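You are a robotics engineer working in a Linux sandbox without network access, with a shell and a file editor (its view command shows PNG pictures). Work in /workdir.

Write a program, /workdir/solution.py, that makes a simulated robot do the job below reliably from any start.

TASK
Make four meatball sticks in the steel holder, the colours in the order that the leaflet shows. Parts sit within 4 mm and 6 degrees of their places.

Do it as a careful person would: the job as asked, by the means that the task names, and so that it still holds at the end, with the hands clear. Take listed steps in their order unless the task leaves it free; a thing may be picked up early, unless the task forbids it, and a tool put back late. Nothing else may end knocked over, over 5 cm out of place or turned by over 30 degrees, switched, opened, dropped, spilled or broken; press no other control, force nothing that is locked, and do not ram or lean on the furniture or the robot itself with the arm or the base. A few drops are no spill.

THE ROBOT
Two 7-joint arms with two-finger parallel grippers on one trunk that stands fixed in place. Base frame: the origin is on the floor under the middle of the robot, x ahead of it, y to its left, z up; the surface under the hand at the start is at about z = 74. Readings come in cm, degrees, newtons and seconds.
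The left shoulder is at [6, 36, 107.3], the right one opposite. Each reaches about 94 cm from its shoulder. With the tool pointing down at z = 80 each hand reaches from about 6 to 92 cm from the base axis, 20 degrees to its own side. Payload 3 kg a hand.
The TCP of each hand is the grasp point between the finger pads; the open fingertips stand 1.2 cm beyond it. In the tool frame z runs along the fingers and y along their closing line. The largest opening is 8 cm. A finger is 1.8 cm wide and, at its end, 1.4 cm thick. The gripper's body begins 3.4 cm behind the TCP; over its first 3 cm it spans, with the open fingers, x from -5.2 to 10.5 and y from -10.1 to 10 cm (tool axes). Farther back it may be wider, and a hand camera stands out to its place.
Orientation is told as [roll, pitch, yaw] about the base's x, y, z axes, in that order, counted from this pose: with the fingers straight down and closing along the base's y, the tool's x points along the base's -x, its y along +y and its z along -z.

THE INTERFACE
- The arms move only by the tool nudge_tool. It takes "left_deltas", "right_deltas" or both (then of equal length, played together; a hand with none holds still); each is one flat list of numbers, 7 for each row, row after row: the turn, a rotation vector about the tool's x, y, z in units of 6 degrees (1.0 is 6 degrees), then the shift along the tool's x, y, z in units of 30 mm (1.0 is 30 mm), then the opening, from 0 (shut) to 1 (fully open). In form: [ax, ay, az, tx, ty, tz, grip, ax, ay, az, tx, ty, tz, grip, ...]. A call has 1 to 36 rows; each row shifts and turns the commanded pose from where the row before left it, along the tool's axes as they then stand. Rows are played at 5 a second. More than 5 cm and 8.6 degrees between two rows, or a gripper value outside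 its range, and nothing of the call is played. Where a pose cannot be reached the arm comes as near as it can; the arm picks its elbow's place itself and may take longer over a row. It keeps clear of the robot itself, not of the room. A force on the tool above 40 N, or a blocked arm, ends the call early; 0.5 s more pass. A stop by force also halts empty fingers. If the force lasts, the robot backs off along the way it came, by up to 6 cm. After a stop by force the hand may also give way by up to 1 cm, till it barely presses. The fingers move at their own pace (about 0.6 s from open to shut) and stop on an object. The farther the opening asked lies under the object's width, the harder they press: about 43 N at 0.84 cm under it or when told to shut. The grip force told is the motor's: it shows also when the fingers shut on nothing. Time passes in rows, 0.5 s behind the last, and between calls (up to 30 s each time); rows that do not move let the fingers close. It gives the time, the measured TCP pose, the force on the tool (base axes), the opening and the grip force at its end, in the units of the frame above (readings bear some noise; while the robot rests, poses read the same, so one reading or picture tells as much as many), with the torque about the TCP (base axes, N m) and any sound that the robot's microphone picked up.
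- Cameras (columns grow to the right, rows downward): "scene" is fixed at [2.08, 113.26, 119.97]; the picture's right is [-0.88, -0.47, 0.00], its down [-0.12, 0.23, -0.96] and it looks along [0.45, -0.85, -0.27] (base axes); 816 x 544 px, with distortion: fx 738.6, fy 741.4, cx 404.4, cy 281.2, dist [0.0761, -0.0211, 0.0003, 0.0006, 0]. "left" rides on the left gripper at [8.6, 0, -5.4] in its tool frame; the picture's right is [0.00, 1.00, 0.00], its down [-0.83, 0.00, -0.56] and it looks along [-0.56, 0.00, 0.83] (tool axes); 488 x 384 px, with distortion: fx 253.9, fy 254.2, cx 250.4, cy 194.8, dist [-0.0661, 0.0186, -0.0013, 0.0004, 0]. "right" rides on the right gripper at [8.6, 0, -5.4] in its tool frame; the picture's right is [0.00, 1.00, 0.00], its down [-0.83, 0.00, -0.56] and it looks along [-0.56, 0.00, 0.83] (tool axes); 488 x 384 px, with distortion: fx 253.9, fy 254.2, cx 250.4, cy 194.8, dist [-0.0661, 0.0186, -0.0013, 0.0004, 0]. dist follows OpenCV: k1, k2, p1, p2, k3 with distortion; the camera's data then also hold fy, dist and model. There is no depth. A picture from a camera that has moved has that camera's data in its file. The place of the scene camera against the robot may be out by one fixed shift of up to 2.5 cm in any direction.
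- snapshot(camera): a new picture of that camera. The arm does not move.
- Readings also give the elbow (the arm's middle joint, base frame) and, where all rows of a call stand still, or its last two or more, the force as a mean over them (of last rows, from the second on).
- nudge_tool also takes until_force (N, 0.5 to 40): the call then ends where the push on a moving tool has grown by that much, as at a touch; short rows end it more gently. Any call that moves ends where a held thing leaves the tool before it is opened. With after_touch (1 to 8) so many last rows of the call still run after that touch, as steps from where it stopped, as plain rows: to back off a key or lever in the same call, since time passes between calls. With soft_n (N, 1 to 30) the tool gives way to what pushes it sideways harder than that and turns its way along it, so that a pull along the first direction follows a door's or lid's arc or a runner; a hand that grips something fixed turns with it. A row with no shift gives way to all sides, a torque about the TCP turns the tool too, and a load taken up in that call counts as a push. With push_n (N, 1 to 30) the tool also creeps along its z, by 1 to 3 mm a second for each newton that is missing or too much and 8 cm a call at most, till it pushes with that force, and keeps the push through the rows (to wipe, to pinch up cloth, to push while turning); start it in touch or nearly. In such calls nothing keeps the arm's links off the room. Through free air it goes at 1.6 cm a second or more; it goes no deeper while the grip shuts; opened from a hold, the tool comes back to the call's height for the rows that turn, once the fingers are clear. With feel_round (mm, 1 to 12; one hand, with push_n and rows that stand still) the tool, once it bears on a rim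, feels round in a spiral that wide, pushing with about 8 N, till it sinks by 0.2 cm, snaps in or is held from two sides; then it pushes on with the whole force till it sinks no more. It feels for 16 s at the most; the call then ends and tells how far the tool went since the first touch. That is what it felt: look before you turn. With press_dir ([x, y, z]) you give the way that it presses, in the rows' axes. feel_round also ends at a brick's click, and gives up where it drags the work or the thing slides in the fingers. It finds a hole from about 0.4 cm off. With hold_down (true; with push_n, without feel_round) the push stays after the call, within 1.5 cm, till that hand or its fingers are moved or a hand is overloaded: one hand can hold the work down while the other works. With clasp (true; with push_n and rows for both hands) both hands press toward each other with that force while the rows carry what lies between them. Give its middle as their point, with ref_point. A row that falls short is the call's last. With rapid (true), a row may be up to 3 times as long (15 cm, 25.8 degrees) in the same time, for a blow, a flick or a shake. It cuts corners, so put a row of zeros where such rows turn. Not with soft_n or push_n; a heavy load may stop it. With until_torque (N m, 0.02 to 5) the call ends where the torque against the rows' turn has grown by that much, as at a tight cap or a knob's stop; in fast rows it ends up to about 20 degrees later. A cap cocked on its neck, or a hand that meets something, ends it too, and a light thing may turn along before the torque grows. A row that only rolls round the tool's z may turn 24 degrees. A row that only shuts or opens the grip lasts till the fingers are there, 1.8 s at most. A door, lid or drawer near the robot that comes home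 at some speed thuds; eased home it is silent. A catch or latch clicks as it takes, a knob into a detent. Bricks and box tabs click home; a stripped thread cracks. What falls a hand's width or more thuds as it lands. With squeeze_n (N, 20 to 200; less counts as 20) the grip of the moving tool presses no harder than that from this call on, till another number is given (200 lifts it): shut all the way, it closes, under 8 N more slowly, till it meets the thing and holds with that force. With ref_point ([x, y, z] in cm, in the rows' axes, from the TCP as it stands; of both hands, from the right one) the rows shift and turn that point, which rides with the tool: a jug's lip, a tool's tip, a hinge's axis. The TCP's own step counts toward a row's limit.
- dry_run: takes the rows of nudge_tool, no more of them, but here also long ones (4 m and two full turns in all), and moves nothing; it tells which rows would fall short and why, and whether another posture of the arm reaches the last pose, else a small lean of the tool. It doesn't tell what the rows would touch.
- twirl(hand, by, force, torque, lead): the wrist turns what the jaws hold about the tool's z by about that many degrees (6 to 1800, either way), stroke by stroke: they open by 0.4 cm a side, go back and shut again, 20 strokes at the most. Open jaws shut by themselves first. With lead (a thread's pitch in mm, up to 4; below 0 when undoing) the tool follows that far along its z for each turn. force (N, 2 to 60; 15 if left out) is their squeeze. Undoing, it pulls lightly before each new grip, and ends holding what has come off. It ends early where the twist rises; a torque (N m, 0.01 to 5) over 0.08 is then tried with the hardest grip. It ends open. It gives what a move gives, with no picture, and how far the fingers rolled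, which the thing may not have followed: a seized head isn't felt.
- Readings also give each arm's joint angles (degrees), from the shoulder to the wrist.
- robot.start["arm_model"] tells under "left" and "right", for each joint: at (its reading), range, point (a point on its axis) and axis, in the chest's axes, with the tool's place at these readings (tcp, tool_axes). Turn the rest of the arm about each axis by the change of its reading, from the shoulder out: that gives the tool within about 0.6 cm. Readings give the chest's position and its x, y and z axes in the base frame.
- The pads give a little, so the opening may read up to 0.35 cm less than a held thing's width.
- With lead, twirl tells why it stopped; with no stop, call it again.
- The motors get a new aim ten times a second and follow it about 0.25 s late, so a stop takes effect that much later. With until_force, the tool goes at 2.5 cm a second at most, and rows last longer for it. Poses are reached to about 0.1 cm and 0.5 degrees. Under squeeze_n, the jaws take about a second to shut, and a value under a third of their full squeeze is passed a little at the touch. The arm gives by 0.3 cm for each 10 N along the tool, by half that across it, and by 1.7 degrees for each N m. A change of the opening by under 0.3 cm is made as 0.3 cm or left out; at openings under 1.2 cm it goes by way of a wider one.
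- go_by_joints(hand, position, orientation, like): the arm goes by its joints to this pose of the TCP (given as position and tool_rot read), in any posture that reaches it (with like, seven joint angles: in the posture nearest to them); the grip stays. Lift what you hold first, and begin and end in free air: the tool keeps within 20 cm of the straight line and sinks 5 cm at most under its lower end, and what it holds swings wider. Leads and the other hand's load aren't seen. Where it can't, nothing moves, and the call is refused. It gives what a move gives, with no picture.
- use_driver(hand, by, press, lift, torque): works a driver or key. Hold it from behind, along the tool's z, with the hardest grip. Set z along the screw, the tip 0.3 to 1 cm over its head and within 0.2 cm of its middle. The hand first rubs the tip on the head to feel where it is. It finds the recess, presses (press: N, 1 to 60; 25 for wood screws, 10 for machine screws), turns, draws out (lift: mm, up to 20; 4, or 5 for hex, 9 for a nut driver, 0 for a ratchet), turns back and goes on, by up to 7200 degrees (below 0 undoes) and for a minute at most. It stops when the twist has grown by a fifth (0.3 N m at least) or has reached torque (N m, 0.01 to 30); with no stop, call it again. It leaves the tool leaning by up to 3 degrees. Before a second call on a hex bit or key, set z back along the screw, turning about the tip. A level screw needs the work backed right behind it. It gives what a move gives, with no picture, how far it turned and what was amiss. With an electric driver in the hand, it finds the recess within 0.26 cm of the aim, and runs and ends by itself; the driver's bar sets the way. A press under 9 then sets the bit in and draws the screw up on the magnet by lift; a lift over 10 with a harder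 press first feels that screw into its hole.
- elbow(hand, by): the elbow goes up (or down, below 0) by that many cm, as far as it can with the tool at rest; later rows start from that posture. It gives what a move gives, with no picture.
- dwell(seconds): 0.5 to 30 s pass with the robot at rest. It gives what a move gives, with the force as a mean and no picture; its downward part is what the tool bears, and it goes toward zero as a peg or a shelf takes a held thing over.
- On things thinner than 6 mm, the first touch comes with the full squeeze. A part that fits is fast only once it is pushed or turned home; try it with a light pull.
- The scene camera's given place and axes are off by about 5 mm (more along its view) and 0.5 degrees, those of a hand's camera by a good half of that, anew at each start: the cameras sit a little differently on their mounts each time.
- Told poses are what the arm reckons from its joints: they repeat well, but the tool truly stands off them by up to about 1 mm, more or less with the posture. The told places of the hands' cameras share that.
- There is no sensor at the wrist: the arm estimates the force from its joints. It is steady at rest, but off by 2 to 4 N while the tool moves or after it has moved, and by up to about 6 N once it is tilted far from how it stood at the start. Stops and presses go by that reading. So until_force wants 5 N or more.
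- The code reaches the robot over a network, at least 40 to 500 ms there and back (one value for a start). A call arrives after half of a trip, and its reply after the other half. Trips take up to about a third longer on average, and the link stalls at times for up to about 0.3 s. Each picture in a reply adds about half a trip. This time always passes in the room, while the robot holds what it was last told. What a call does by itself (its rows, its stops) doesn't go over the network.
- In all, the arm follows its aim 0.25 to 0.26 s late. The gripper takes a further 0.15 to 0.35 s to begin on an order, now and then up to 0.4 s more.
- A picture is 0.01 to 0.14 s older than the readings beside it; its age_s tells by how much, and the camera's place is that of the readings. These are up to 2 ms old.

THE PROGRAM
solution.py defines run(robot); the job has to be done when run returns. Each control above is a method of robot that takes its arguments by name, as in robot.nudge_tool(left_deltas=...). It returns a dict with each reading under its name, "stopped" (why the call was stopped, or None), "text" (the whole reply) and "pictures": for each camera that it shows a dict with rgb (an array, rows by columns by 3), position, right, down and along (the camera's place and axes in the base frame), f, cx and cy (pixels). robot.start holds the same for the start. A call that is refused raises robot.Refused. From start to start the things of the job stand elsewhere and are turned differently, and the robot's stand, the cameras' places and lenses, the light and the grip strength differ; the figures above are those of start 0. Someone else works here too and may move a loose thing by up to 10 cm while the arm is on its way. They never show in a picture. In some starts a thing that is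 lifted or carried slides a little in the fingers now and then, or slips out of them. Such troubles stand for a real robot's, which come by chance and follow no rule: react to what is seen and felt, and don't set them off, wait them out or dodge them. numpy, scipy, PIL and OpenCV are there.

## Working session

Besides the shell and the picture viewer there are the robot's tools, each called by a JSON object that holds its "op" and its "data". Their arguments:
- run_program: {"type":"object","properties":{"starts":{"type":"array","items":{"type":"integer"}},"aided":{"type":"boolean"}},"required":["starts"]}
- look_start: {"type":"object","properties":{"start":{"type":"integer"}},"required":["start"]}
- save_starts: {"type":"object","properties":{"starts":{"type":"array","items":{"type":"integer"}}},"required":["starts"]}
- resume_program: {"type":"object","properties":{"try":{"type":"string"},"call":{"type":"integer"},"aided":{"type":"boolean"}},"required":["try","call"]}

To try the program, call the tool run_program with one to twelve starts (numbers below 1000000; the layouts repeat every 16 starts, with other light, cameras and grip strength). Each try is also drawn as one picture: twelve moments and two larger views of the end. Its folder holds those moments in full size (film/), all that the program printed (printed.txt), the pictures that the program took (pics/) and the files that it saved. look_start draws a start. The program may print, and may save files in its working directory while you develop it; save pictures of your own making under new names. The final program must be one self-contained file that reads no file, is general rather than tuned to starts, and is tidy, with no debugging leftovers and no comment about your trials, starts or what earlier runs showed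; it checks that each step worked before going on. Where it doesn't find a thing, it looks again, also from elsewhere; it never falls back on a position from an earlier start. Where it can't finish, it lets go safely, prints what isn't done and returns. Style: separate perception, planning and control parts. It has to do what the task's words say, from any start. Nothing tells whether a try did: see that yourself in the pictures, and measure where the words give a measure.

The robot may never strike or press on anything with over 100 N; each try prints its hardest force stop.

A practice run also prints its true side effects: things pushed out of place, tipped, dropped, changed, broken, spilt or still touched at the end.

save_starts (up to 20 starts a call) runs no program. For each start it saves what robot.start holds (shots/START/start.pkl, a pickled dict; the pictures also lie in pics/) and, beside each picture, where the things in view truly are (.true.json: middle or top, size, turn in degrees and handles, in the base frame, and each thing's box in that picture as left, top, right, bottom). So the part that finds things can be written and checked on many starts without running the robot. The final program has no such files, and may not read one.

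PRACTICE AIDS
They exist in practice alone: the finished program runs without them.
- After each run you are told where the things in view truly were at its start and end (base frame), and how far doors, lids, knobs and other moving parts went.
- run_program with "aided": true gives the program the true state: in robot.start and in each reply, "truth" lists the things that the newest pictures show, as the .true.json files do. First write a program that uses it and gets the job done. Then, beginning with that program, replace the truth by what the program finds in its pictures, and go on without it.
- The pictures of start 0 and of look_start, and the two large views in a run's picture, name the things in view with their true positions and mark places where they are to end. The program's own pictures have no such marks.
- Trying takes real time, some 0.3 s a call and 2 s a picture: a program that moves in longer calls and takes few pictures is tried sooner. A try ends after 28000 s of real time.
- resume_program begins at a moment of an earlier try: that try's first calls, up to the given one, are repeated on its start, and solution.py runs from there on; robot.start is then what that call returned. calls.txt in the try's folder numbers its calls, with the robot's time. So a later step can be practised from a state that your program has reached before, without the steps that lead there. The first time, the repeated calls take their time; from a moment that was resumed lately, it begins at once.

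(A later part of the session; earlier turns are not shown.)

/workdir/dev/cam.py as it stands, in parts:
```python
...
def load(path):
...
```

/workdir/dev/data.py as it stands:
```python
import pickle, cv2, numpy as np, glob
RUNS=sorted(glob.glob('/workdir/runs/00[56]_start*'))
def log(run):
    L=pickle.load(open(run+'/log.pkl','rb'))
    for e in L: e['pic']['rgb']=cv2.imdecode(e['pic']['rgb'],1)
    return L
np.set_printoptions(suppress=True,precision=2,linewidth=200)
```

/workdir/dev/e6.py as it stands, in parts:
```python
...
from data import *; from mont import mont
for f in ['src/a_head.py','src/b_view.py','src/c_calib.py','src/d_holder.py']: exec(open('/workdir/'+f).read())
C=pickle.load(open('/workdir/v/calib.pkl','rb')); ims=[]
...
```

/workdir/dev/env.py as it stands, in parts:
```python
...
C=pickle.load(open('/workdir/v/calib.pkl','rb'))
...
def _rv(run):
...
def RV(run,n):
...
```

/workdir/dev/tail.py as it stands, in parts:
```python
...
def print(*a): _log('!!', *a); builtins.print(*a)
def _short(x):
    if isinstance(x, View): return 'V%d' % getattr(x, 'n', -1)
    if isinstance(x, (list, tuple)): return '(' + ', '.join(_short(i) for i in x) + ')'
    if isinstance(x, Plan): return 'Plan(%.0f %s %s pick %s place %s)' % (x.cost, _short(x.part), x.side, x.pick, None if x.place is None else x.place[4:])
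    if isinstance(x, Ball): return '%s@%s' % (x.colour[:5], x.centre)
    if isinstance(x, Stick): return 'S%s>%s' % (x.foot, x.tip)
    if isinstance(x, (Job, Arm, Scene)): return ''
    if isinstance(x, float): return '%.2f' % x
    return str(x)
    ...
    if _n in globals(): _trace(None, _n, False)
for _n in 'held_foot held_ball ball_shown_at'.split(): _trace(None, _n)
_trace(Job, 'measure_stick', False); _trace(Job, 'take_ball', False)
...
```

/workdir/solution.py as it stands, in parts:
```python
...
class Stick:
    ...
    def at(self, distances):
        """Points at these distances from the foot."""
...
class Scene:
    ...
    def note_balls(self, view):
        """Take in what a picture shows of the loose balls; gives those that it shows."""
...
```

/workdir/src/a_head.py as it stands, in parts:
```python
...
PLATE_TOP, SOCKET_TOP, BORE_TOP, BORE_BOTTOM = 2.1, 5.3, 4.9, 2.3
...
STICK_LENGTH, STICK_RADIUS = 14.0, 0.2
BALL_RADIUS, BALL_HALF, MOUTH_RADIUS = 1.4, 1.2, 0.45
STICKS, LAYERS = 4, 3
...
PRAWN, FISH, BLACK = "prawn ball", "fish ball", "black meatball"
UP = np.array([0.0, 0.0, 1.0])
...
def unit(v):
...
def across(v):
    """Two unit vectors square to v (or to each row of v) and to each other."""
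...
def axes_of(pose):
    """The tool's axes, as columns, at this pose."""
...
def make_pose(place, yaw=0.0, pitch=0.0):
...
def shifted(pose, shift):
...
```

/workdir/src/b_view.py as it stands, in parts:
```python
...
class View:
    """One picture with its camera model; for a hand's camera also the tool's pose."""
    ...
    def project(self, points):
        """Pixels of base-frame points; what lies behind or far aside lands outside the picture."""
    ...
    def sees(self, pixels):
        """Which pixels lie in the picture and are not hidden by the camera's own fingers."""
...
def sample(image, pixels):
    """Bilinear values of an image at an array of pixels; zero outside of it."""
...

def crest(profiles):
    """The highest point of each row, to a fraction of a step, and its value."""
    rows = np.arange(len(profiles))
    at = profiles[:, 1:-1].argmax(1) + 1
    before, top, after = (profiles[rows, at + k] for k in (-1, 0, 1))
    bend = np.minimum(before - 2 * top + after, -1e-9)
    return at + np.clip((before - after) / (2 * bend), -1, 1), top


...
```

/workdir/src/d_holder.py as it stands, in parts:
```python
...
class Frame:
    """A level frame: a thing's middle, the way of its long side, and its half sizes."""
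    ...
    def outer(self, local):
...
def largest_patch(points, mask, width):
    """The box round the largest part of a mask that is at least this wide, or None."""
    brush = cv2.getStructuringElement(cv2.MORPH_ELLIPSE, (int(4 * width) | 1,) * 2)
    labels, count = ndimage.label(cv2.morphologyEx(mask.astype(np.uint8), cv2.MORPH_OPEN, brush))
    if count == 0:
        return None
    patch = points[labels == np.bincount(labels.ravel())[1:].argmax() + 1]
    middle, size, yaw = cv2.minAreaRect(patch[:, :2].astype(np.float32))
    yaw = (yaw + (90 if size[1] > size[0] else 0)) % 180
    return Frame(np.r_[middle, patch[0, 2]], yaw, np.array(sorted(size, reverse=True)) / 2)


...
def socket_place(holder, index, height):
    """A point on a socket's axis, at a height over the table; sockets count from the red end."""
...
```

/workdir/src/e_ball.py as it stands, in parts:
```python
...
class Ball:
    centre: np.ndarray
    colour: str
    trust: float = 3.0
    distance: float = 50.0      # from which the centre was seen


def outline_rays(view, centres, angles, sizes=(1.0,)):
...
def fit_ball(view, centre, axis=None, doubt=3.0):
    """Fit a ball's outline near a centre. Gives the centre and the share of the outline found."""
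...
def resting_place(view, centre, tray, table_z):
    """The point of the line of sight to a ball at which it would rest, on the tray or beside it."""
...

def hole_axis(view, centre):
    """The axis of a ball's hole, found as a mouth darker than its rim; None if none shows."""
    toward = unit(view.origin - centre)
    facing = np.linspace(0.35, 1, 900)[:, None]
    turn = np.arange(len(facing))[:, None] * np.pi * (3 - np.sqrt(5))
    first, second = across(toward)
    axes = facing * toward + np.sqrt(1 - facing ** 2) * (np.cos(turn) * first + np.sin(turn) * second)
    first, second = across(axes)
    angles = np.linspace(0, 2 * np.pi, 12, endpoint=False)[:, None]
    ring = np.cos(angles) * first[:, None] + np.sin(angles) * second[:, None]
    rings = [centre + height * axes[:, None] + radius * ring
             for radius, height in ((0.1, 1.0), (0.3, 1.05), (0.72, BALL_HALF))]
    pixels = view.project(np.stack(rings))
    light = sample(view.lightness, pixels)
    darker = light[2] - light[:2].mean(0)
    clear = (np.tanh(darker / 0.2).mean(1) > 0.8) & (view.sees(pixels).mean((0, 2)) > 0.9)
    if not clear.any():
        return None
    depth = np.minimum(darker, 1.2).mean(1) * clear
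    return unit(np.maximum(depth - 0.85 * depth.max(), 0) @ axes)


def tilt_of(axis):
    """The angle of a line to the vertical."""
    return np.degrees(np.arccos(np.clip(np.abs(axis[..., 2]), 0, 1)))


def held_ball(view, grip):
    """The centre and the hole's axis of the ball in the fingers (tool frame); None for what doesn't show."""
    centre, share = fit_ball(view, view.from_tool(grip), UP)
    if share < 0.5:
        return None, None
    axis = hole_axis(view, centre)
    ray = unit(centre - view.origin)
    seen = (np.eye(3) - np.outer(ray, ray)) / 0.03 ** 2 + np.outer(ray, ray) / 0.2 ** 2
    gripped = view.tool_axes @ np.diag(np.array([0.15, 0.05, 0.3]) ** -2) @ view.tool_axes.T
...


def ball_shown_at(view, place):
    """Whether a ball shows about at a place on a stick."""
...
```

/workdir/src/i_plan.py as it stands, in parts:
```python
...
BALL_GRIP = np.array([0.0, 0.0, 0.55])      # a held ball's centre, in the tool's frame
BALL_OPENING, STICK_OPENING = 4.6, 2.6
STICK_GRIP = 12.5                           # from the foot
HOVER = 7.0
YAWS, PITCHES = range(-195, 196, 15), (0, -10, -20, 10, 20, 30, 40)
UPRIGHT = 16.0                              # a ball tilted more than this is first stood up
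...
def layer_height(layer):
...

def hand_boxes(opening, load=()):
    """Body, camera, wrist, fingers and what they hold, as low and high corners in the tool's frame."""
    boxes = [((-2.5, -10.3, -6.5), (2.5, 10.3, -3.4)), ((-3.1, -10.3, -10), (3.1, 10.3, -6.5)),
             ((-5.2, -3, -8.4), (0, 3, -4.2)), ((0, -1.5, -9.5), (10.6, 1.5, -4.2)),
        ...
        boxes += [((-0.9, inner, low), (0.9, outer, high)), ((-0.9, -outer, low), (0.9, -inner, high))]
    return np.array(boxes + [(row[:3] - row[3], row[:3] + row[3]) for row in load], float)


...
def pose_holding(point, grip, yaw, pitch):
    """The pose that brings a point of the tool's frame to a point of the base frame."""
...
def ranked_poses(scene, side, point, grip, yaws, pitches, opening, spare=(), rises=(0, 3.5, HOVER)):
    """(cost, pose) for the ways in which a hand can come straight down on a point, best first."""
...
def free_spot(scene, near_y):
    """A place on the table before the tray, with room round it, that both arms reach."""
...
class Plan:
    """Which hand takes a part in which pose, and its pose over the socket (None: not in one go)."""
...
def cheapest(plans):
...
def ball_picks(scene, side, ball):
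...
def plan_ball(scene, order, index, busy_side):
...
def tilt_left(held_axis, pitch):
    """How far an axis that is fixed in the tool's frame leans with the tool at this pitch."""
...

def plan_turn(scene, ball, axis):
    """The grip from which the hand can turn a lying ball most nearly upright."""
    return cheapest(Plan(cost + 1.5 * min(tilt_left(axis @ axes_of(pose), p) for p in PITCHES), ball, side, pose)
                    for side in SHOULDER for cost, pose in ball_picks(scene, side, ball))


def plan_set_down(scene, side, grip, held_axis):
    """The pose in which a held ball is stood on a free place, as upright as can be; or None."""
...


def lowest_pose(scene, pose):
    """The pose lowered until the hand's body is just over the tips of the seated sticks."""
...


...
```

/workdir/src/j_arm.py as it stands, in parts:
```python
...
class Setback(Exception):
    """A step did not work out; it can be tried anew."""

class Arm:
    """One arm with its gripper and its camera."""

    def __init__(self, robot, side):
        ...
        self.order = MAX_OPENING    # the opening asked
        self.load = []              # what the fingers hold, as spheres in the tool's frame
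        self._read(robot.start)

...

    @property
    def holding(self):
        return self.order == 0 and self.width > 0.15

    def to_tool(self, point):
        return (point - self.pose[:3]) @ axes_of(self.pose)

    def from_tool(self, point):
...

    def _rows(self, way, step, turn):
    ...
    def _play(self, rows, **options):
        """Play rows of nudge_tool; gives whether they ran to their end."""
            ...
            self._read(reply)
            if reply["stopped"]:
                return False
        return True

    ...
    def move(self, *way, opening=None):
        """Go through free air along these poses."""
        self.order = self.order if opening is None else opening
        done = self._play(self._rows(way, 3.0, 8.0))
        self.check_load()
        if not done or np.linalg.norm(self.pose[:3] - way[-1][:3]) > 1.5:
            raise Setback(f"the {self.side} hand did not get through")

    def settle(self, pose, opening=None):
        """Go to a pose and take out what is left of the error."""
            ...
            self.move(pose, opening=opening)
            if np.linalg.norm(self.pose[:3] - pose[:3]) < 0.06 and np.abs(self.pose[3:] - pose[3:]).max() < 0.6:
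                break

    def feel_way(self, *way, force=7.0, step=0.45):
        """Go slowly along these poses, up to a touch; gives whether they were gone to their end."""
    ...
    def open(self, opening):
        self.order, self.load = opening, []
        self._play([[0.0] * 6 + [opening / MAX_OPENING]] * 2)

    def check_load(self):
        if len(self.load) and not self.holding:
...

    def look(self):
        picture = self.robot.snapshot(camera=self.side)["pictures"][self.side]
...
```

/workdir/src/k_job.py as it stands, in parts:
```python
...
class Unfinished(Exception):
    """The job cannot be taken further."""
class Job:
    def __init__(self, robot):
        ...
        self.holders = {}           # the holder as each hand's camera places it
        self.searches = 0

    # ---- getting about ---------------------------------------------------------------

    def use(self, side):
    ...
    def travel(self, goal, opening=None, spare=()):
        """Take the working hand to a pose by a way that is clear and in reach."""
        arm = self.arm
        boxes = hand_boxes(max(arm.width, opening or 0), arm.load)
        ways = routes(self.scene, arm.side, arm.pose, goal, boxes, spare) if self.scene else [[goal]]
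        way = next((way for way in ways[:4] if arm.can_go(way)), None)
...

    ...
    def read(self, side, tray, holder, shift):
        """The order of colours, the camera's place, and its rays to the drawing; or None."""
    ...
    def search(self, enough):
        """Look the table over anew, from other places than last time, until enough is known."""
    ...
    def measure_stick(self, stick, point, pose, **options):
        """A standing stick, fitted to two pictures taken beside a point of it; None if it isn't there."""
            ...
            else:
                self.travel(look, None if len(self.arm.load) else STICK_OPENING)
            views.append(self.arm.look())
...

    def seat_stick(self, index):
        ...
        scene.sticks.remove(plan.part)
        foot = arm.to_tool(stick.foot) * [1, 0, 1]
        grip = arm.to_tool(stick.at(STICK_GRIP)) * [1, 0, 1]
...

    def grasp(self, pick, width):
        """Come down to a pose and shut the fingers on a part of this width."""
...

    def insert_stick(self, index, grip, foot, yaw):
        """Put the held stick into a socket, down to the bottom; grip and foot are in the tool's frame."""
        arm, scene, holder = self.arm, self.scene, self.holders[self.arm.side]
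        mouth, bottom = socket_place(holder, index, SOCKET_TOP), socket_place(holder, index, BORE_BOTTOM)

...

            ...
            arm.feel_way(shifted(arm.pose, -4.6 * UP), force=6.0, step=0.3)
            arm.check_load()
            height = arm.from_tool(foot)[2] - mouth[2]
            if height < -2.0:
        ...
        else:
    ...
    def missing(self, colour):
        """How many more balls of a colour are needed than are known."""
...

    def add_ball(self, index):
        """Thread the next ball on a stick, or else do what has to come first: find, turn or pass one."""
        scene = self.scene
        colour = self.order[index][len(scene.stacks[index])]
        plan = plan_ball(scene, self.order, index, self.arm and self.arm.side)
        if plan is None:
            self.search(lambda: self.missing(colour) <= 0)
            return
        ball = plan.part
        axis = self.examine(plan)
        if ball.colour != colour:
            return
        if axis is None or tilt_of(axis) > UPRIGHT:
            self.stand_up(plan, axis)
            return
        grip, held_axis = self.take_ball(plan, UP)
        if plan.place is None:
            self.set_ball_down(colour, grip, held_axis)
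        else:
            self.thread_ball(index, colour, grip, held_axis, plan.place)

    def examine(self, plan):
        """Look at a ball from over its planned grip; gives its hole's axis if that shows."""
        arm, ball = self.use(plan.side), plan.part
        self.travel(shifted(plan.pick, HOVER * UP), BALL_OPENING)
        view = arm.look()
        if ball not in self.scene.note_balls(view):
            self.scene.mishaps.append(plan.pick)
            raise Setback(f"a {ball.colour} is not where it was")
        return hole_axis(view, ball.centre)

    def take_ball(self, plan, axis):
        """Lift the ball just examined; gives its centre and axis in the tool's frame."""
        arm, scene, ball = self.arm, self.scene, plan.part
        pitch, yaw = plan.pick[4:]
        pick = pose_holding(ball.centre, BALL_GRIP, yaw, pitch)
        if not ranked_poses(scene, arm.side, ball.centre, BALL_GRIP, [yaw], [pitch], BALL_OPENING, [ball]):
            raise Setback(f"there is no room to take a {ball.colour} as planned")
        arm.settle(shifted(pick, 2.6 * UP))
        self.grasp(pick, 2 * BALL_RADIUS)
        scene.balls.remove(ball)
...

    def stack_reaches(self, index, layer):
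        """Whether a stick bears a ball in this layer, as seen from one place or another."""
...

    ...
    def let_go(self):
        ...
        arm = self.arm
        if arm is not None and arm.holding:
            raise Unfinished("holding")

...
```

View /workdir/v/a.png

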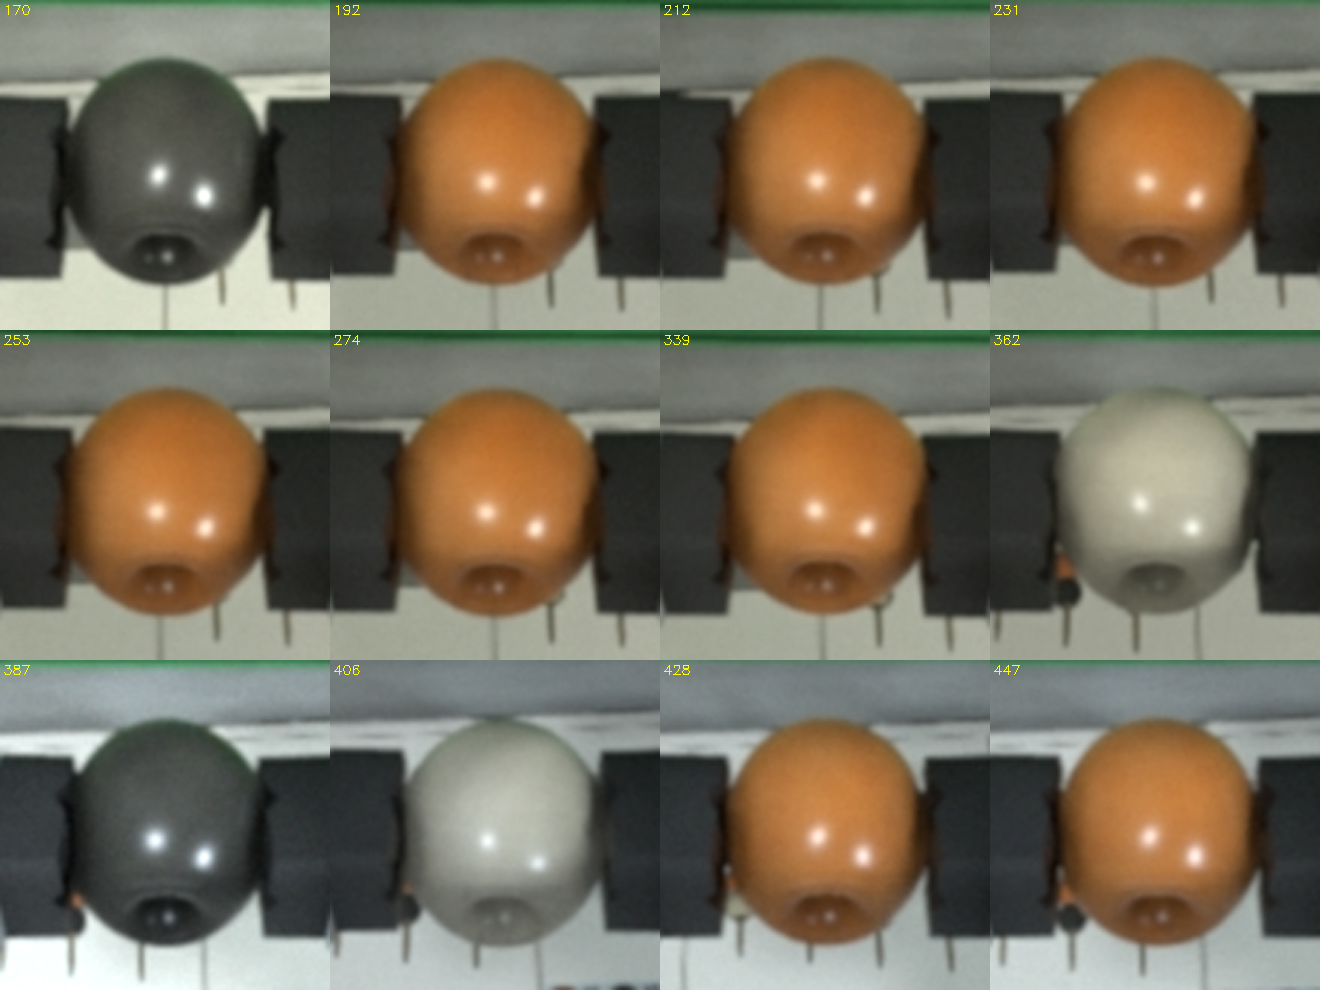

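```bash
cd /workdir; cat dev/f5.py; python - <<'E'
exec(open('/workdir/dev/env.py').read())
L=log(RUNS[0]); print({e['tag'] for e in L}); e=[e for e in L if e['tag']=='ball'][0]; print({k:v for k,v in e.items() if k not in('pic',)})
E
```

```text
exec(open('/workdir/dev/env.py').read())
H=pickle.load(open('/workdir/v/holders.pkl','rb')); ims=[];lab=[]; E=[]; rat={}; up=[]
for run in RUNS:
    L=log(run); tray=Frame(*H[run,'tray']); h=Frame(*H[run,'left'],PLATE_HALF)
    for e in L:
        if e['tag'] not in('ball','survey'): continue
        v=View(e['pic'],e['w'],C[run,e['side']]); T=[t for t in e['truth'] if 'ball' in t['name']]
        if e['tag']=='survey':
            for b in spot_balls(v,tray,h):
                t=min(T,key=lambda t:np.linalg.norm(t['centre']-b.centre))
                if np.linalg.norm(t['centre']-b.centre)>1: print('false',run[-7:],b); continue
                f,g=(face_colours(v,b.centre,s) for s in((.4,.6,.8),(1.6,1.9,2.2))); rat.setdefault(t['name'],[]).append(f[0]/g.max())
                if b.colour not in t['name']: print('colour',run[-7:],b,t['name'])
            continue
        if not T: continue
        t=min(T,key=lambda t:np.linalg.norm((t['centre']-e['m'][:3])[:2]))
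        if np.linalg.norm((t['centre']-e['m'][:3])[:2])>4: continue
        c,q=fit_ball(v,np.array(t['centre'])+[.2,-.2,0]); p=resting_place(v,c,tray,74)
        f,g=(face_colours(v,c,s) for s in((.4,.6,.8),(1.6,1.9,2.2))); rat.setdefault(t['name'],[]).append(f[0]/g.max())
        ax,cl=hole_axis([(v,c)]); tilt=angle_between(ax,UP); tt=min(t['tilt'],180-t['tilt'])
        if tt<10: E.append(np.r_[p-t['centre'],c-t['centre'],q]); up.append((tilt,cl))
        if tt>10 or tilt>15 or cl<.4:
            u=v.project(c); im=bgr(v); cv2.circle(im,tuple(v.project(c+1.15*ax*np.sign(ax@(v.origin-c))).round().astype(int)),2,(0,0,255),-1)
            u=u.round().astype(int); im=cv2.copyMakeBorder(im,40,40,40,40,0)[u[1]:u[1]+80,u[0]:u[0]+80]; ims.append(cv2.resize(im,None,fx=1.5,fy=1.5)); lab.append('%d:%d %d %.1f'%(tt,tilt,bearing(ax),cl))
E=np.array(E); print(len(E),E.mean(0),E.std(0),np.abs(E).max(0),E[:,-1].min())
up=np.array(up); print(np.percentile(up,[0,2,50,90,98,100],axis=0).T)
for k,r in rat.items(): print(k,np.percentile(r,[0,1,50,99,100]))
mont(ims[:72],'/workdir/v/m.png',12,labels=lab)
{'shut0', 'survey', 'leaflet', 'ball', 'holder', 'sticks', 'open0'}
{'tag': 'ball', 'side': 'left', 'm': array([47.65, 27.53, 82.27,  0.  , -0.2 ,  0.5 ]), 'w': 4.4, 'truth': [{'name': 'bamboo stick', 'centre': [72.0, 9.3, 81.9], 'size': [0.4, 0.4, 14.0], 'yaw': -90.0, 'tilt': 3, 'foot_top_z': [74.9, 88.9]}, {'name': 'bamboo stick', 'centre': [72.0, 3.3, 81.9], 'size': [0.4, 0.4, 14.0], 'yaw': -90.0, 'tilt': 3, 'foot_top_z': [74.9, 88.9]}, {'name': 'bamboo stick', 'centre': [71.5, -2.7, 81.9], 'size': [0.4, 0.4, 14.0], 'yaw': -90.0, 'tilt': 3, 'foot_top_z': [74.9, 88.9]}, {'name': 'bamboo stick', 'centre': [71.5, -9.3, 81.9], 'size': [0.4, 0.4, 14.0], 'yaw': -90.0, 'tilt': 3, 'foot_top_z':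 [74.9, 88.9]}, {'name': 'pierced black meatball', 'centre': [55.9, -22.4, 76.1], 'size': [2.8, 2.8, 2.4], 'yaw': -119.0, 'tilt': 0, 'foot_top_z': [74.9, 77.3]}, {'name': 'pierced fish ball', 'centre': [59.7, -36.9, 75.2], 'size': [2.8, 2.8, 2.4], 'yaw': 117.0, 'tilt': 0, 'foot_top_z': [74.0, 76.4]}, {'name': 'pierced prawn ball', 'centre': [48.5, 11.6, 75.3], 'size': [2.8, 2.8, 2.4], 'yaw': 116.0, 'tilt': 104, 'foot_top_z': [73.2, 77.4]}, {'name': 'pierced black meatball', 'centre': [47.6, 27.6, 75.2], 'size': [2.8, 2.8, 2.4], 'yaw': -101.0, 'tilt': 0, 'foot_top_z': [74.0, 76.4]}, {'name': 'pierced fish ball', 'centre': [67.7, 36.1, 75.3], 'size': [2.8, 2.8, 2.4], 'yaw': 173.0, 'tilt': 104, 'foot_top_z': [73.2, 77.4]}, {'name': 'pierced prawn ball', 'centre': [62.7, 29.4, 76.1], 'size': [2.8, 2.8, 2.4], 'yaw': 37.0, 'tilt': 0, 'foot_top_z': [74.9, 77.3]}, {'name': 'pierced black meatball', 'centre': [49.7, -28.0, 75.2], 'size': [2.8, 2.8, 2.4], 'yaw': -7.0, 'tilt': 0, 'foot_top_z': [74.0, 76.4]}, {'name': 'pierced prawn ball', 'centre': [80.5, -27.4, 75.2], 'size': [2.8, 2.8, 2.4], 'yaw': 138.0, 'tilt': 0, 'foot_top_z': [74.0, 76.4]}, {'name': 'pierced prawn ball', 'centre': [43.8, 10.7, 75.2], 'size': [2.8, 2.8, 2.4], 'yaw': 10.0, 'tilt': 0, 'foot_top_z': [74.0, 76.4]}, {'name': 'pierced black meatball', 'centre': [67.4, -10.5, 76.1], 'size': [2.8, 2.8, 2.4], 'yaw': -104.0, 'tilt': 0, 'foot_top_z': [74.9, 77.3]}, {'name': 'pierced fish ball', 'centre': [74.3, 38.4, 75.2], 'size': [2.8, 2.8, 2.4], 'yaw': 95.0, 'tilt': 0, 'foot_top_z': [74.0, 76.4]}, {'name': 'pierced fish ball', 'centre': [69.5, -22.4, 76.1], 'size': [2.8, 2.8, 2.4], 'yaw': -22.0, 'tilt': 0, 'foot_top_z': [74.9, 77.3]}]}
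```

```bash
cd /workdir; cat > dev/g3.py <<'E'
exec(open('/workdir/dev/env.py').read())
H=pickle.load(open('/workdir/v/holders.pkl','rb'))
S=[]
for run in RUNS:
    L=log(run); tray=Frame(*H[run,'tray'])
    for e in L:
        if e['tag']!='ball': continue
        v=View(e['pic'],e['w'],C[run,e['side']]); T=[t for t in e['truth'] if 'ball' in t['name']]
        if not T: continue
        t=min(T,key=lambda t:np.linalg.norm((t['centre']-e['m'][:3])[:2]))
        if np.linalg.norm((t['centre']-e['m'][:3])[:2])>4: continue
        c,q=fit_ball(v,np.array(t['centre'])+[.2,-.2,0]); c=resting_place(v,c,tray,74)
        S.append(('table',v.picture,v.opening,C[run,e['side']],c,t))
for n in (170,192,212,231,253,274,296,317,339,362,387,406,428,447,468,488):
    v=RV('008',n); c,a=held_ball(v,np.array([0,0,.52])); c=v.from_tool(c)
    S.append(('hand',v.picture,v.opening,_rv('008')[n][3],c,min(v.truth,key=lambda t:np.linalg.norm(t['centre']-c))))
pickle.dump(S,open('v/holes.pkl','wb')); print(len(S))
E
python dev/g3.py; cat > dev/g4.py <<'E'
exec(open('/workdir/dev/env.py').read())
S=[(k,View(p,o,e),c,t) for k,p,o,e,c,t in pickle.load(open('v/holes.pkl','rb'))]
def hole2(view, centre, scale=0.1, R=((0.3,1.1),(0.62,BALL_HALF)), op=0.45):
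    toward = unit(view.origin - centre)
    facing = np.linspace(0.3, 1, 1200)[:, None]
    turn = np.arange(len(facing))[:, None] * np.pi * (3 - np.sqrt(5))
    first, second = across(toward)
    axes = facing * toward + np.sqrt(1 - facing ** 2) * (np.cos(turn) * first + np.sin(turn) * second)
    first, second = across(axes)
    angles = np.linspace(0, 2 * np.pi, 16, endpoint=False)[:, None]
    ring = np.cos(angles) * first[:, None] + np.sin(angles) * second[:, None]
    rings = [centre + height * axes[:, None] + radius * ring for radius, height in R]
    pixels = view.project(np.stack(rings))
    size=int(op*view.matrix[0,0]/np.linalg.norm(view.origin-centre))|1
    L=cv2.morphologyEx(view.lightness,cv2.MORPH_OPEN,cv2.getStructuringElement(cv2.MORPH_ELLIPSE,(size,size))) if op else view.lightness
    light = sample(L, pixels)
    darker = light[-1] - light[:-1].mean(0)
    seen=(view.sees(pixels).mean((0, 2)) > 0.9)
    clar=np.tanh(darker / scale).mean(1)*seen
    depth = np.minimum(darker, 1.2).mean(1) * (clar>clar.max()-0.1)
    return unit(np.maximum(depth - 0.85 * depth.max(), 0) @ axes), clar.max()
for kw in [dict(scale=.2,R=((.1,1),(.3,1.05),(.72,1.2)),op=0),dict(scale=.2,R=((.1,1),(.3,1.05),(.72,1.2))),dict(),dict(op=0),dict(R=((.15,1.15),(.33,1.15),(.66,1.2))),dict(R=((.15,1.15),(.33,1.15),(.66,1.2)),scale=.15),dict(R=((.15,1.2),(.33,1.2),(.7,1.2)),scale=.15)]:
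    out={'table':[],'hand':[],'lying':[]}
    for k,v,c,t in S:
        a,cl=hole2(v,c,**kw); tt=min(t['tilt'],180-t['tilt'])
        if tt>10: out['lying'].append((round(cl,2),round(tilt_of(a)),tt))
        else: out[k].append((cl,tilt_of(a),(a@v.tool_axes)[0]*np.sign(a[2])))
    print(kw)
    for k in('table','hand'): print('  ',k,*np.percentile(out[k],[0,5,50,95,100],axis=0).T)
    print('   ',' '.join('%.2f:%d/%d'%x for x in sorted(out['lying'])))
E
python dev/g4.py
```

```text
137/workdir/src/a_head.py:41: RuntimeWarning: invalid value encountered in divide
  return v / np.linalg.norm(v, axis=-1, keepdims=True)
Traceback (most recent call last):
  File "/workdir/dev/g4.py", line 26, in <module>
    if tt>10: out['lying'].append((round(cl,2),round(tilt_of(a)),tt))
                                               ~~~~~^^^^^^^^^^^^
ValueError: cannot convert float NaN to integer
```

```bash
cd /workdir; sed -i 's/round(tilt_of(a))/np.nan_to_num(tilt_of(a))/' dev/g4.py; python dev/g4.py 2>/dev/null
```

```text
{'scale': 0.2, 'R': ((0.1, 1), (0.3, 1.05), (0.72, 1.2)), 'op': 0}
   table [0.99 1.   1.   1.   1.  ] [0.22 1.35 4.21 5.93 7.22] [-0.24 -0.04  0.05  0.49  0.5 ]
   hand [0.76 0.76 0.8  0.94 0.94] [3.99 4.58 6.27 7.91 8.32] [-0.14 -0.14 -0.11 -0.07 -0.06]
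    -0.27:0/76 -0.23:0/76 0.19:46/76 0.54:74/76 0.62:57/76 0.63:41/48 0.67:28/76 0.68:89/76 0.71:53/48 0.73:70/76 0.75:42/76 0.77:39/48 0.77:45/76 0.78:37/48 0.85:78/76 0.95:79/76
{'scale': 0.2, 'R': ((0.1, 1), (0.3, 1.05), (0.72, 1.2))}
   table [0.99 0.99 1.   1.   1.  ] [0.17 1.2  3.7  5.51 6.77] [-0.24 -0.05  0.04  0.48  0.5 ]
   hand [0.75 0.76 0.79 0.95 0.96] [ 3.76  4.47  5.91  8.96 10.99] [-0.19 -0.16 -0.1  -0.07 -0.06]
    -0.30:0/76 -0.23:0/76 0.18:49/76 0.54:75/76 0.62:66/76 0.63:64/48 0.68:31/76 0.68:88/76 0.71:54/48 0.71:73/76 0.74:43/76 0.77:25/48 0.77:46/76 0.78:37/48 0.84:80/76 0.98:78/76
{}
   table [0.98 0.99 1.   1.   1.  ] [0.2  0.75 3.26 6.15 7.  ] [-0.21 -0.04  0.01  0.42  0.46]
   hand [0.85 0.85 0.9  0.98 0.99] [1.69 2.24 3.96 5.97 7.57] [-0.13 -0.11 -0.06 -0.03 -0.03]
    -0.25:0/76 -0.20:0/76 0.18:34/76 0.68:71/76 0.68:81/76 0.69:66/48 0.70:87/76 0.72:33/76 0.72:80/76 0.74:43/76 0.78:50/76 0.79:48/48 0.79:56/48 0.81:50/48 0.92:72/76 0.95:73/76
{'op': 0}
   table [1. 1. 1. 1. 1.] [0.11 0.59 2.91 5.75 6.84] [-0.21 -0.04  0.02  0.44  0.48]
   hand [0.79 0.8  0.84 0.93 0.98] [1.87 2.4  3.99 6.02 6.81] [-0.12 -0.11 -0.07 -0.04 -0.03]
    -0.19:0/76 -0.19:0/76 0.23:33/76 0.64:83/76 0.67:71/76 0.68:48/48 0.69:51/48 0.69:87/76 0.72:80/76 0.72:81/76 0.75:43/76 0.79:44/48 0.79:49/76 0.79:52/48 0.88:69/76 0.89:71/76
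{'R': ((0.15, 1.15), (0.33, 1.15), (0.66, 1.2))}
   table [1. 1. 1. 1. 1.] [1.21 2.54 4.7  6.66 8.25] [-0.15  0.03  0.1   0.49  0.51]
   hand [0.92 0.92 0.95 1.   1.  ] [0.74 1.37 3.12 4.24 4.28] [-0.05 -0.05  0.05  0.06  0.07]
    -0.06:0/76 -0.05:0/76 0.16:33/76 0.73:85/76 0.75:65/76 0.79:75/48 0.81:3/48 0.81:37/76 0.82:18/48 0.82:46/76 0.82:84/76 0.85:68/76 0.88:75/76 0.91:47/48 1.00:72/76 1.00:74/76
{'R': ((0.15, 1.15), (0.33, 1.15), (0.66, 1.2)), 'scale': 0.15}
   table [0.99 1.   1.   1.   1.  ] [1.21 2.54 4.7  6.66 8.25] [-0.15  0.03  0.1   0.49  0.51]
   hand [0.8  0.81 0.86 0.98 0.99] [0.74 1.37 3.16 4.26 4.38] [-0.05 -0.05  0.05  0.06  0.07]
    -0.06:0/76 -0.04:0/76 0.12:33/76 0.65:84/76 0.69:80/76 0.71:75/48 0.74:68/76 0.74:87/76 0.75:75/48 0.76:43/76 0.77:41/76 0.77:70/48 0.80:47/48 0.83:76/76 0.98:72/76 0.99:74/76
{'R': ((0.15, 1.2), (0.33, 1.2), (0.7, 1.2)), 'scale': 0.15}
   table [0.99 0.99 1.   1.   1.  ] [1.02 2.85 5.59 7.75 9.42] [-0.13  0.05  0.12  0.5   0.52]
   hand [0.81 0.82 0.86 0.99 0.99] [0.67 1.57 5.   6.54 6.96] [-0.02 -0.02  0.09  0.11  0.12]
    0.02:35/76 0.29:82/76 0.30:83/76 0.75:72/76 0.77:66/76 0.77:79/76 0.78:71/48 0.79:47/76 0.80:81/48 0.81:84/48 0.83:16/48 0.83:85/76 0.91:75/76 0.97:74/76 0.98:70/76 0.99:72/76
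```

```bash
cd /workdir; sed -n 672,700p runs/008_start0/out.txt | cut -c1-260; tail -5 runs/008_start0/calls.txt | cut -c1-300; cat dev/p1.py; python - <<'E'
import pickle
s=pickle.load(open('/workdir/shots/0/start.pkl','rb')); print(s.keys()); print(s['text'][:1500] if 'text' in s else '')
E
```

```text
      look V497 [44.68 -0.   82.8 ] [('prawn', [44.6, 0.0, 75.2], 0)]
  = examine  -> [-0.04  0.03  1.  ]
  > take_ball  t=527
      #498 l 2  [44.58, -0.06, 78.32] [0.1, 0.1, 0.2] w 4.61 [-0.3, 0.6, 0.9] 
      #499 l 1  [44.54, 0.09, 78.44] [0.1, 0.1, -0.3] w 4.61 [0.2, 0.2, 0.3] 
      #500 l 1  [44.53, -0.05, 78.33] [0.1, 0.1, 0.2] w 4.61 [-0.9, 0.6, 0.3] 
    > grasp ([44.54 -0.   75.79  0.    0.    0.  ], 2.80) t=530
        #501 l 6 F [44.58, 0.01, 75.89] [0.1, 0.1, 0.2] w 4.61 [-0.3, 0.1, 0.8] 
        #502 l 1  [44.56, 0.0, 75.89] [-0.2, -0.1, -0.3] w 2.64 [-0.3, 0.4, 1.1] 
      #503 l 3  [44.58, 0.05, 82.86] [-0.2, -0.1, -0.3] w 2.64 [-0.3, -0.3, 0.3] 
  = take_ball  -> ([ 0.02 -0.    0.65], [-0. -0. -1.])
  > thread_ball (1, prawn ball, [ 0.02 -0.    0.65], [-0. -0. -1.], [65.65  3.28 90.34  0.    0.    0.  ]) t=535
    > measure_stick  t=535
        #505 l 9  [55.86, 0.02, 89.61] [0.1, -0.1, 0.2] w 2.17 [-0.7, 0.3, -2.1] stopped in row 5 (left hand): the held thing left the tool; the commanded pose is now the measured one heard: thud
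!! the left hand did not get through
> let_go () t=536
!! Not done: holding.
real 404.0920214653015 cpu 25.085427715
501 531.5 s nudge_tool
502 533.5 s nudge_tool
503 534.7 s nudge_tool
504 534.7 s dry_run
505 536.1 s nudge_tool
exec(open('/workdir/dev/env.py').read())
import json
def truth(s):
    T={}
    for f in glob.glob(f'/workdir/shots/{s}/**/*.true.json',recursive=True):
        j=json.load(open(f)); j=j if isinstance(j,list) else j.get('things',j)
        for t in j: T[t['name'],tuple(t['centre'])]=t
    return list(T.values())
def scene_of(s):
    T=truth(s); st=np.array([t['centre'] for t in T if 'stick' in t['name']]); d=np.round((st.mean(0)-[76.7,0,81.9])/5)*5
    sc=Scene(Frame(d+[69.2,0,74.9],90,np.array([33,12.5])),Frame(d+[65.7,0,74],90,PLATE_HALF))
    sc.balls=[Ball(np.array(t['centre']),t['name'][8:]) for t in T if 'ball' in t['name']]
    sc.sticks=[Stick(c-7*UP,c+7*UP) for c in st]; sc.stands=[x.foot for x in sc.sticks]
    return sc,d
if __name__=='__main__':
  for s in range(16):
    sc,d=scene_of(s); t0=time.time(); out=[]
    for x in sc.sticks:
        r=min([(c,sd,p) for sd in SHOULDER for c,p in ranked_poses(sc,sd,x.at(12.5),np.zeros(3),range(-45,46,15),(0,-10,-20),2.6,[x])[:1]],key=lambda e:e[0])
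        out.append('%s%d/%d:%d'%(r[1][0],r[2][5],r[2][4],r[0]))
    sc.sticks=[]; sc.seated={k:Stick(socket_place(sc.holder,k,2.3),socket_place(sc.holder,k,16.3)) for k in range(4)}; sc.stacks=[[1,1]]*4
    print(s,d[:2],*out,'|',*[sd[0]+''.join('%3d'%min([c for c,p in socket_poses(sc,sd,k,(0,-10,-20))]+[99]) for k in range(4)) for sd in SHOULDER])
    for b in sc.balls:
        R=[(c,sd,p) for sd in SHOULDER for c,p in ranked_poses(sc,sd,b.centre,BALL_GRIP,range(-195,196,15),(0,-10,-20,10,20),4.6,[b])[:1]]
        if not R: print('    none',b.centre-d); continue
        c,sd,p=min(R,key=lambda e:e[0])
        W=routes(sc,sd,PARK[sd],shifted(p,7*UP),hand_boxes(4.6))
        if c>12 or not W: print('    ',b.centre-d,sd,p[4:],round(c),clearances([p],hand_boxes(4.6),obstacles(sc,[b])),len(W))
dict_keys(['stopped', 'text', 'time', 'left_position', 'left_tool_rot', 'left_wrist_force', 'left_ft_torque', 'left_width', 'left_grip_force', 'left_joint angles', 'left_elbow', 'right_position', 'right_tool_rot', 'right_wrist_force', 'right_ft_torque', 'right_width', 'right_grip_force', 'right_joint angles', 'right_elbow', 'chest position', 'chest axes', 'pictures', 'arm_model'])
time: 0.0
left_position: [57.97, 23.91, 101.0]
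left_tool_rot: [0.0, 0.0, 0.0]
left_wrist_force: [0.0, 0.0, 0.0]
left_ft_torque: [0.0, 0.0, 0.0]
left_width: 8.0
left_grip_force: 0.0
left_joint angles: [7.4, 1.6, 5.7, 126.1, -0.2, 52.3, 13.3]
left_elbow: [14.9, 34.0, 138.71]
right_position: [51.15, -22.8, 99.89]
right_tool_rot: [0.0, 0.0, 0.0]
right_wrist_force: [0.0, 0.0, 0.0]
right_ft_torque: [0.0, 0.0, 0.0]
right_width: 8.0
right_grip_force: 0.0
right_joint angles: [10.6, -7.8, 5.6, 139.0, 1.0, 48.7, 15.5]
right_elbow: [9.7, -34.5, 139.68]
chest position: [-0.01, 0.02, 107.3]
chest axes: [[1.0, 0.0004, 0.0], [-0.0004, 1.0, 0.0], [0.0, 0.0, 1.0]]
```

```bash
cd /workdir; python - <<'E'
def sub(p,a,b,new):
    s=open(p).read(); i=s.index(a); j=s.index(b,i) if b else len(s); open(p,'w').write(s[:i]+new+s[j:])
def rep(p,a,b):
    s=open(p).read(); assert s.count(a)==1,(p,a,s.count(a)); open(p,'w').write(s.replace(a,b))
p='src/e_ball.py'
rep(p,'''    distance: float = 50.0      # from which the centre was seen
''','''    distance: float = 50.0      # from which the centre was seen
    axis: np.ndarray = None     # of the hole, where that is known
''')
sub(p,'def hole_axis','def tilt_of','''def hole_axis(view, centre, clarity=0.87):
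    """The axis of a ball's hole, found as a mouth darker than its rim; None if none shows this clearly."""
    toward = unit(view.origin - centre)
    facing = np.linspace(0.3, 1, 1200)[:, None]
    turn = np.arange(len(facing))[:, None] * np.pi * (3 - np.sqrt(5))
    first, second = across(toward)
    axes = facing * toward + np.sqrt(1 - facing ** 2) * (np.cos(turn) * first + np.sin(turn) * second)
    first, second = across(axes)
    angles = np.linspace(0, 2 * np.pi, 16, endpoint=False)[:, None]
    ring = np.cos(angles) * first[:, None] + np.sin(angles) * second[:, None]
    pixels = view.project(np.stack([centre + height * axes[:, None] + radius * ring
                                    for radius, height in ((0.3, 1.12), (0.64, BALL_HALF))]))
    glint = int(0.45 * view.matrix[0, 0] / np.linalg.norm(view.origin - centre)) | 1
    matt = cv2.morphologyEx(view.lightness, cv2.MORPH_OPEN, disc(glint))
    darker = np.diff(sample(matt, pixels), axis=0)[0]
    clear = np.tanh(darker / 0.1).mean(1) * (view.sees(pixels).mean((0, 2)) > 0.9)
    if clear.max() < clarity:
        return None
    depth = np.minimum(darker, 1.2).mean(1) * (clear > clear.max() - 0.1)
    return unit(np.maximum(depth - 0.85 * depth.max(), 0) @ axes)


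''')
sub(p,'def held_ball','def ball_shown_at','''def held_ball(view, ball):
    """The ball in the fingers (tool frame) as it shows now, for it may have slid; None if it doesn't show."""
    expected = view.from_tool(ball.centre)
    centre, share = fit_ball(view, expected, UP)
    if share < 0.5:
        return None
    axis = hole_axis(view, centre, clarity=0.82)
    ray = unit(centre - view.origin)
    seen = (np.eye(3) - np.outer(ray, ray)) / 0.03 ** 2 + np.outer(ray, ray) / 0.3 ** 2
    gripped = view.tool_axes @ np.diag(np.array([0.15, 0.05, 0.3]) ** -2) @ view.tool_axes.T
    centre = np.linalg.solve(seen + gripped, seen @ centre + gripped @ expected)
    turned = axis is not None and abs(axis @ view.tool_axes @ ball.axis) < np.cos(np.radians(10))
    return Ball(view.to_tool(centre), ball.colour, axis=axis @ view.tool_axes if turned else ball.axis)


''')
rep('src/b_view.py','def crest(','''def disc(size):
    return cv2.getStructuringElement(cv2.MORPH_ELLIPSE, (size, size))


def crest(''')
rep('src/d_holder.py','''    brush = cv2.getStructuringElement(cv2.MORPH_ELLIPSE, (int(4 * width) | 1,) * 2)
''','''    brush = disc(int(4 * width) | 1)
''')
rep('src/a_head.py','BALL_RADIUS, BALL_HALF, MOUTH_RADIUS = 1.4, 1.2, 0.45','BALL_RADIUS, BALL_HALF = 1.4, 1.2')

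p='src/i_plan.py'
sub(p,'def hand_boxes','    boxes = [((-2.5','''def hand_boxes(opening, held=None):
    """Body, camera, wrist, fingers and the part they hold, as low and high corners in the tool's frame."""
''')
rep(p,'''    return np.array(boxes + [(row[:3] - row[3], row[:3] + row[3]) for row in load], float)''','''    if isinstance(held, Ball):
        boxes.append((held.centre - BALL_HALF, held.centre + BALL_HALF))
    elif isinstance(held, Stick):
        boxes += [(point - 0.3, point + 0.3) for point in held.at(np.linspace(0, STICK_LENGTH, 10))]
    return np.array(boxes, float)''')
sub(p,'def plan_set_down','def lowest_pose','''def plan_set_down(scene, side, ball):
    """The pose in which a held ball is stood on a free place, as upright as can be; or None."""
    centre = free_spot(scene, 0.0) + (BALL_HALF + 0.1) * UP
    ranked = ranked_poses(scene, side, centre, ball.centre, YAWS, range(-20, 41, 5), BALL_OPENING)
    return min(ranked, key=lambda entry: entry[0] + 3 * tilt_left(ball.axis, entry[1][4]), default=(0, None))[1]


''')
rep(p,'def plan_turn(scene, ball, axis):','def plan_turn(scene, ball):')
rep(p,'''    return cheapest(Plan(cost + 1.5 * min(tilt_left(axis @ axes_of(pose), p) for p in PITCHES), ball, side, pose)
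                    for side in SHOULDER for cost, pose in ball_picks(scene, side, ball))''','''    def tilt_after(pose):
        return min(tilt_left(ball.axis @ axes_of(pose), pitch) for pitch in PITCHES)

    return cheapest(Plan(cost + 1.5 * tilt_after(pose), ball, side, pose)
                    for side in SHOULDER for cost, pose in ball_picks(scene, side, ball))''')

p='src/j_arm.py'
rep(p,'''class Arm:''','''class Slip(Setback):
    """A part has left the fingers."""


class Arm:''')
rep(p,'''        self.load = []              # what the fingers hold, as spheres in the tool's frame''','''        self.held = None            # the ball or stick in the fingers, in the tool's frame''')
sub(p,'    @property\n    def holding','    def to_tool','')
rep(p,'''            if reply["stopped"]:
''','''            if self.held and (self.width < 0.15 or "left the tool" in (reply["stopped"] or "")):
                self.open(max(self.width + 1, STICK_OPENING))
                raise Slip(f"a part slipped out of the {self.side} hand")
            if reply["stopped"]:
''')
rep(p,'''        done = self._play(self._rows(way, 3.0, 8.0))
        self.check_load()
''','''        done = self._play(self._rows(way, 3.0, 8.0))
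''')
rep(p,'< 0.06 and np.abs(self.pose[3:] - pose[3:]).max() < 0.6','< 0.13 and np.abs(self.pose[3:] - pose[3:]).max() < 0.7')
rep(p,'self.order, self.load = opening, []','self.order, self.held = opening, None')
sub(p,'    def check_load','    def look','')

p='src/k_job.py'
rep(p,'arm.load)\n        ways','arm.held)\n        ways')
rep(p,'None if len(self.arm.load) else STICK_OPENING','None if self.arm.held else STICK_OPENING')
sub(p,'        foot = arm.to_tool(stick.foot)','    def grasp','''        arm.held = Stick(arm.to_tool(stick.foot) * [1, 0, 1], arm.to_tool(stick.tip) * [1, 0, 1])
        arm.move(shifted(arm.pose, 2.5 * stick.axis), shifted(arm.pose, 2.5 * stick.axis + 3.3 * UP))
        self.insert_stick(index, plan.place[5])

''')
rep(p,'''    def insert_stick(self, index, grip, foot, yaw):
        """Put the held stick into a socket, down to the bottom; grip and foot are in the tool's frame."""
        arm, scene, holder = self.arm, self.scene, self.holders[self.arm.side]
''','''    def insert_stick(self, index, yaw):
        """Put the held stick into a socket, down to the bottom."""
        arm, scene, holder = self.arm, self.scene, self.holders[self.arm.side]
        grip, foot = arm.held.at(STICK_GRIP), arm.held.foot
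''')
rep(p,'''            arm.check_load()
            height''','''            height''')
sub(p,'    def add_ball','    def stack_reaches','''    def add_ball(self, index):
        """Thread the next ball on a stick, or else do what has to come first: find, turn or pass one."""
        scene = self.scene
        layer = len(scene.stacks[index])
        colour = self.order[index][layer]
        plan = plan_ball(scene, self.order, index, self.arm and self.arm.side)
        if plan is None or self.missing(colour) > self.given_up[colour]:
            self.search(lambda: self.missing(colour) <= 0)
            self.given_up[colour] = max(self.missing(colour), 0)
            return
        self.examine(plan)
        if plan.part.colour != colour:
            return
        if plan.part.axis is None or tilt_of(plan.part.axis) > UPRIGHT:
            self.stand_up(plan)
            return
        self.take_ball(plan, UP)
        if plan.place is None:
            self.set_ball_down()
            return
        try:
            self.thread_ball(index, plan.place)
        except Slip as slip:
            print(slip)
        if not self.stack_reaches(index, layer):
            raise Setback(f"a {colour} is not on its stick")
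        scene.stacks[index].append(colour)

    def examine(self, plan):
        """Look at a ball from over its planned grip, for its place, its colour and its hole."""
        arm, ball = self.use(plan.side), plan.part
        self.travel(shifted(plan.pick, HOVER * UP), BALL_OPENING)
        view = arm.look()
        if ball not in self.scene.note_balls(view):
            self.scene.mishaps.append(plan.pick)
            raise Setback(f"a {ball.colour} is not where it was")
        axis = hole_axis(view, ball.centre)
        ball.axis = ball.axis if axis is None else axis

    def take_ball(self, plan, axis):
        """Lift the ball just examined, whose hole is taken to run along this axis."""
        arm, scene, ball = self.arm, self.scene, plan.part
        pitch, yaw = plan.pick[4:]
        pick = pose_holding(ball.centre, BALL_GRIP, yaw, pitch)
        if not ranked_poses(scene, arm.side, ball.centre, BALL_GRIP, [yaw], [pitch], BALL_OPENING, [ball]):
            raise Setback(f"there is no room to take a {ball.colour} as planned")
        arm.settle(shifted(pick, 2.6 * UP))
        ball.axis = None
        self.grasp(pick, 2 * BALL_RADIUS)
        scene.balls.remove(ball)
        arm.held = Ball(arm.to_tool(ball.centre) * [1, 0, 1], ball.colour, axis=axis @ axes_of(arm.pose))
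        arm.move(shifted(arm.pose, HOVER * UP))

    def stand_up(self, plan):
        """Find the hole of a lying ball by looking round it, then turn the ball and set it down."""
        scene, ball, yaws = self.scene, plan.part, [plan.pick[5]]
        looks = ranked_poses(scene, plan.side, ball.centre, BALL_GRIP, YAWS, (0, -10), BALL_OPENING, [ball])
        for _, pose in looks:
            if ball.axis is None and all(abs((pose[5] - yaw + 180) % 360 - 180) > 55 for yaw in yaws):
                yaws.append(pose[5])
                self.examine(Plan(0, ball, plan.side, pose))
        if ball.axis is not None:
            plan = plan_turn(scene, ball) or plan
        self.examine(plan)
        self.take_ball(plan, UP if ball.axis is None else ball.axis)
        self.set_ball_down()

    def set_ball_down(self):
        arm, ball = self.arm, self.arm.held
        pose = plan_set_down(self.scene, arm.side, ball)
        if pose is None:
            raise Setback("there is no free place for a ball")
        self.travel(shifted(pose, HOVER * UP))
        arm.settle(shifted(pose, 1.5 * UP))
        arm.feel_way(shifted(pose, -0.05 * UP), force=5.0, step=0.3)
        self.scene.balls.append(Ball(np.r_[arm.from_tool(ball.centre)[:2], self.scene.table_z + BALL_HALF], ball.colour))
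        arm.open(BALL_OPENING)
        arm.move(shifted(arm.pose, HOVER * UP))

    def thread_ball(self, index, place):
        """Pass the held ball over a stick's tip and let it slide down."""
        arm, scene, holder = self.arm, self.scene, self.holders[self.arm.side]
        layer, bottom = len(scene.stacks[index]), socket_place(holder, index, BORE_BOTTOM)
        upright = Stick(bottom, bottom + STICK_LENGTH * UP)
        bare = layer_height(layer) - BALL_HALF - BORE_BOTTOM + 0.8
        for turn in (0, 0, 15, -15):
            pitch, yaw = place[4], place[5] + turn
            stick, view = self.measure_stick(upright, upright.tip, make_pose(place[:3], yaw, pitch),
                                             span=(bare, 13.2), foot_doubt=0.15)
            ball = held_ball(view, arm.held)
            if stick is None or ball is None:
                continue
            scene.seated[index], arm.held = stick, ball
            if tilt_left(ball.axis, pitch) > UPRIGHT:
                raise Setback(f"a {ball.colour} has turned in the fingers")
            mouth = ball.centre + BALL_HALF * ball.axis * np.sign(ball.axis[2])
            over = pose_holding(stick.tip + 0.6 * UP, mouth, yaw, pitch)
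            arm.settle(shifted(over, 0.8 * UP))
            entered = pose_holding(stick.tip - 0.6 * UP, ball.centre, yaw, pitch)
            centred = pose_holding(np.r_[bottom[:2], stick.tip[2] - 0.6], ball.centre, yaw, pitch)
            through = arm.feel_way(shifted(over, -1.2 * UP), entered, lowest_pose(scene, centred), force=7.0)
            if through or arm.pose[2] < entered[2] - 1.0:
                arm.open(4.0)
                arm.move(shifted(arm.pose, 6.5 * UP))
                return
            arm.move(shifted(arm.pose, (over[2] + 1.0 - arm.pose[2]) * UP))
        raise Setback(f"a {arm.held.colour} did not go onto its stick")

''')
rep(p,'''        self.searches = 0
''','''        self.searches = 0
        self.given_up = dict.fromkeys((PRAWN, FISH, BLACK), 0)     # balls that the last search did not find
''')
sub(p,'        if arm is not None and arm.holding','    def do','''        if arm is not None and isinstance(arm.held, Ball):
            try:
                self.set_ball_down()
            except Slip as slip:
                print(slip)
        elif arm is not None and arm.held:
            raise Unfinished("holding")

''')
E
sed -i "s/for _n in 'held_foot held_ball ball_shown_at'/for _n in 'held_foot held_ball ball_shown_at hole_axis'/; s/return '%s@%s' % (x.colour\[:5\], x.centre)/return '%s@%s%s' % (x.colour[:5], x.centre, '' if x.axis is None else x.axis)/" dev/tail.py
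cat >> dev/tail.py <<'E'
E
sh build.sh; python -m pyflakes solution.py 2>&1 | head
```

```text
python3.13: No module named pyflakes
```

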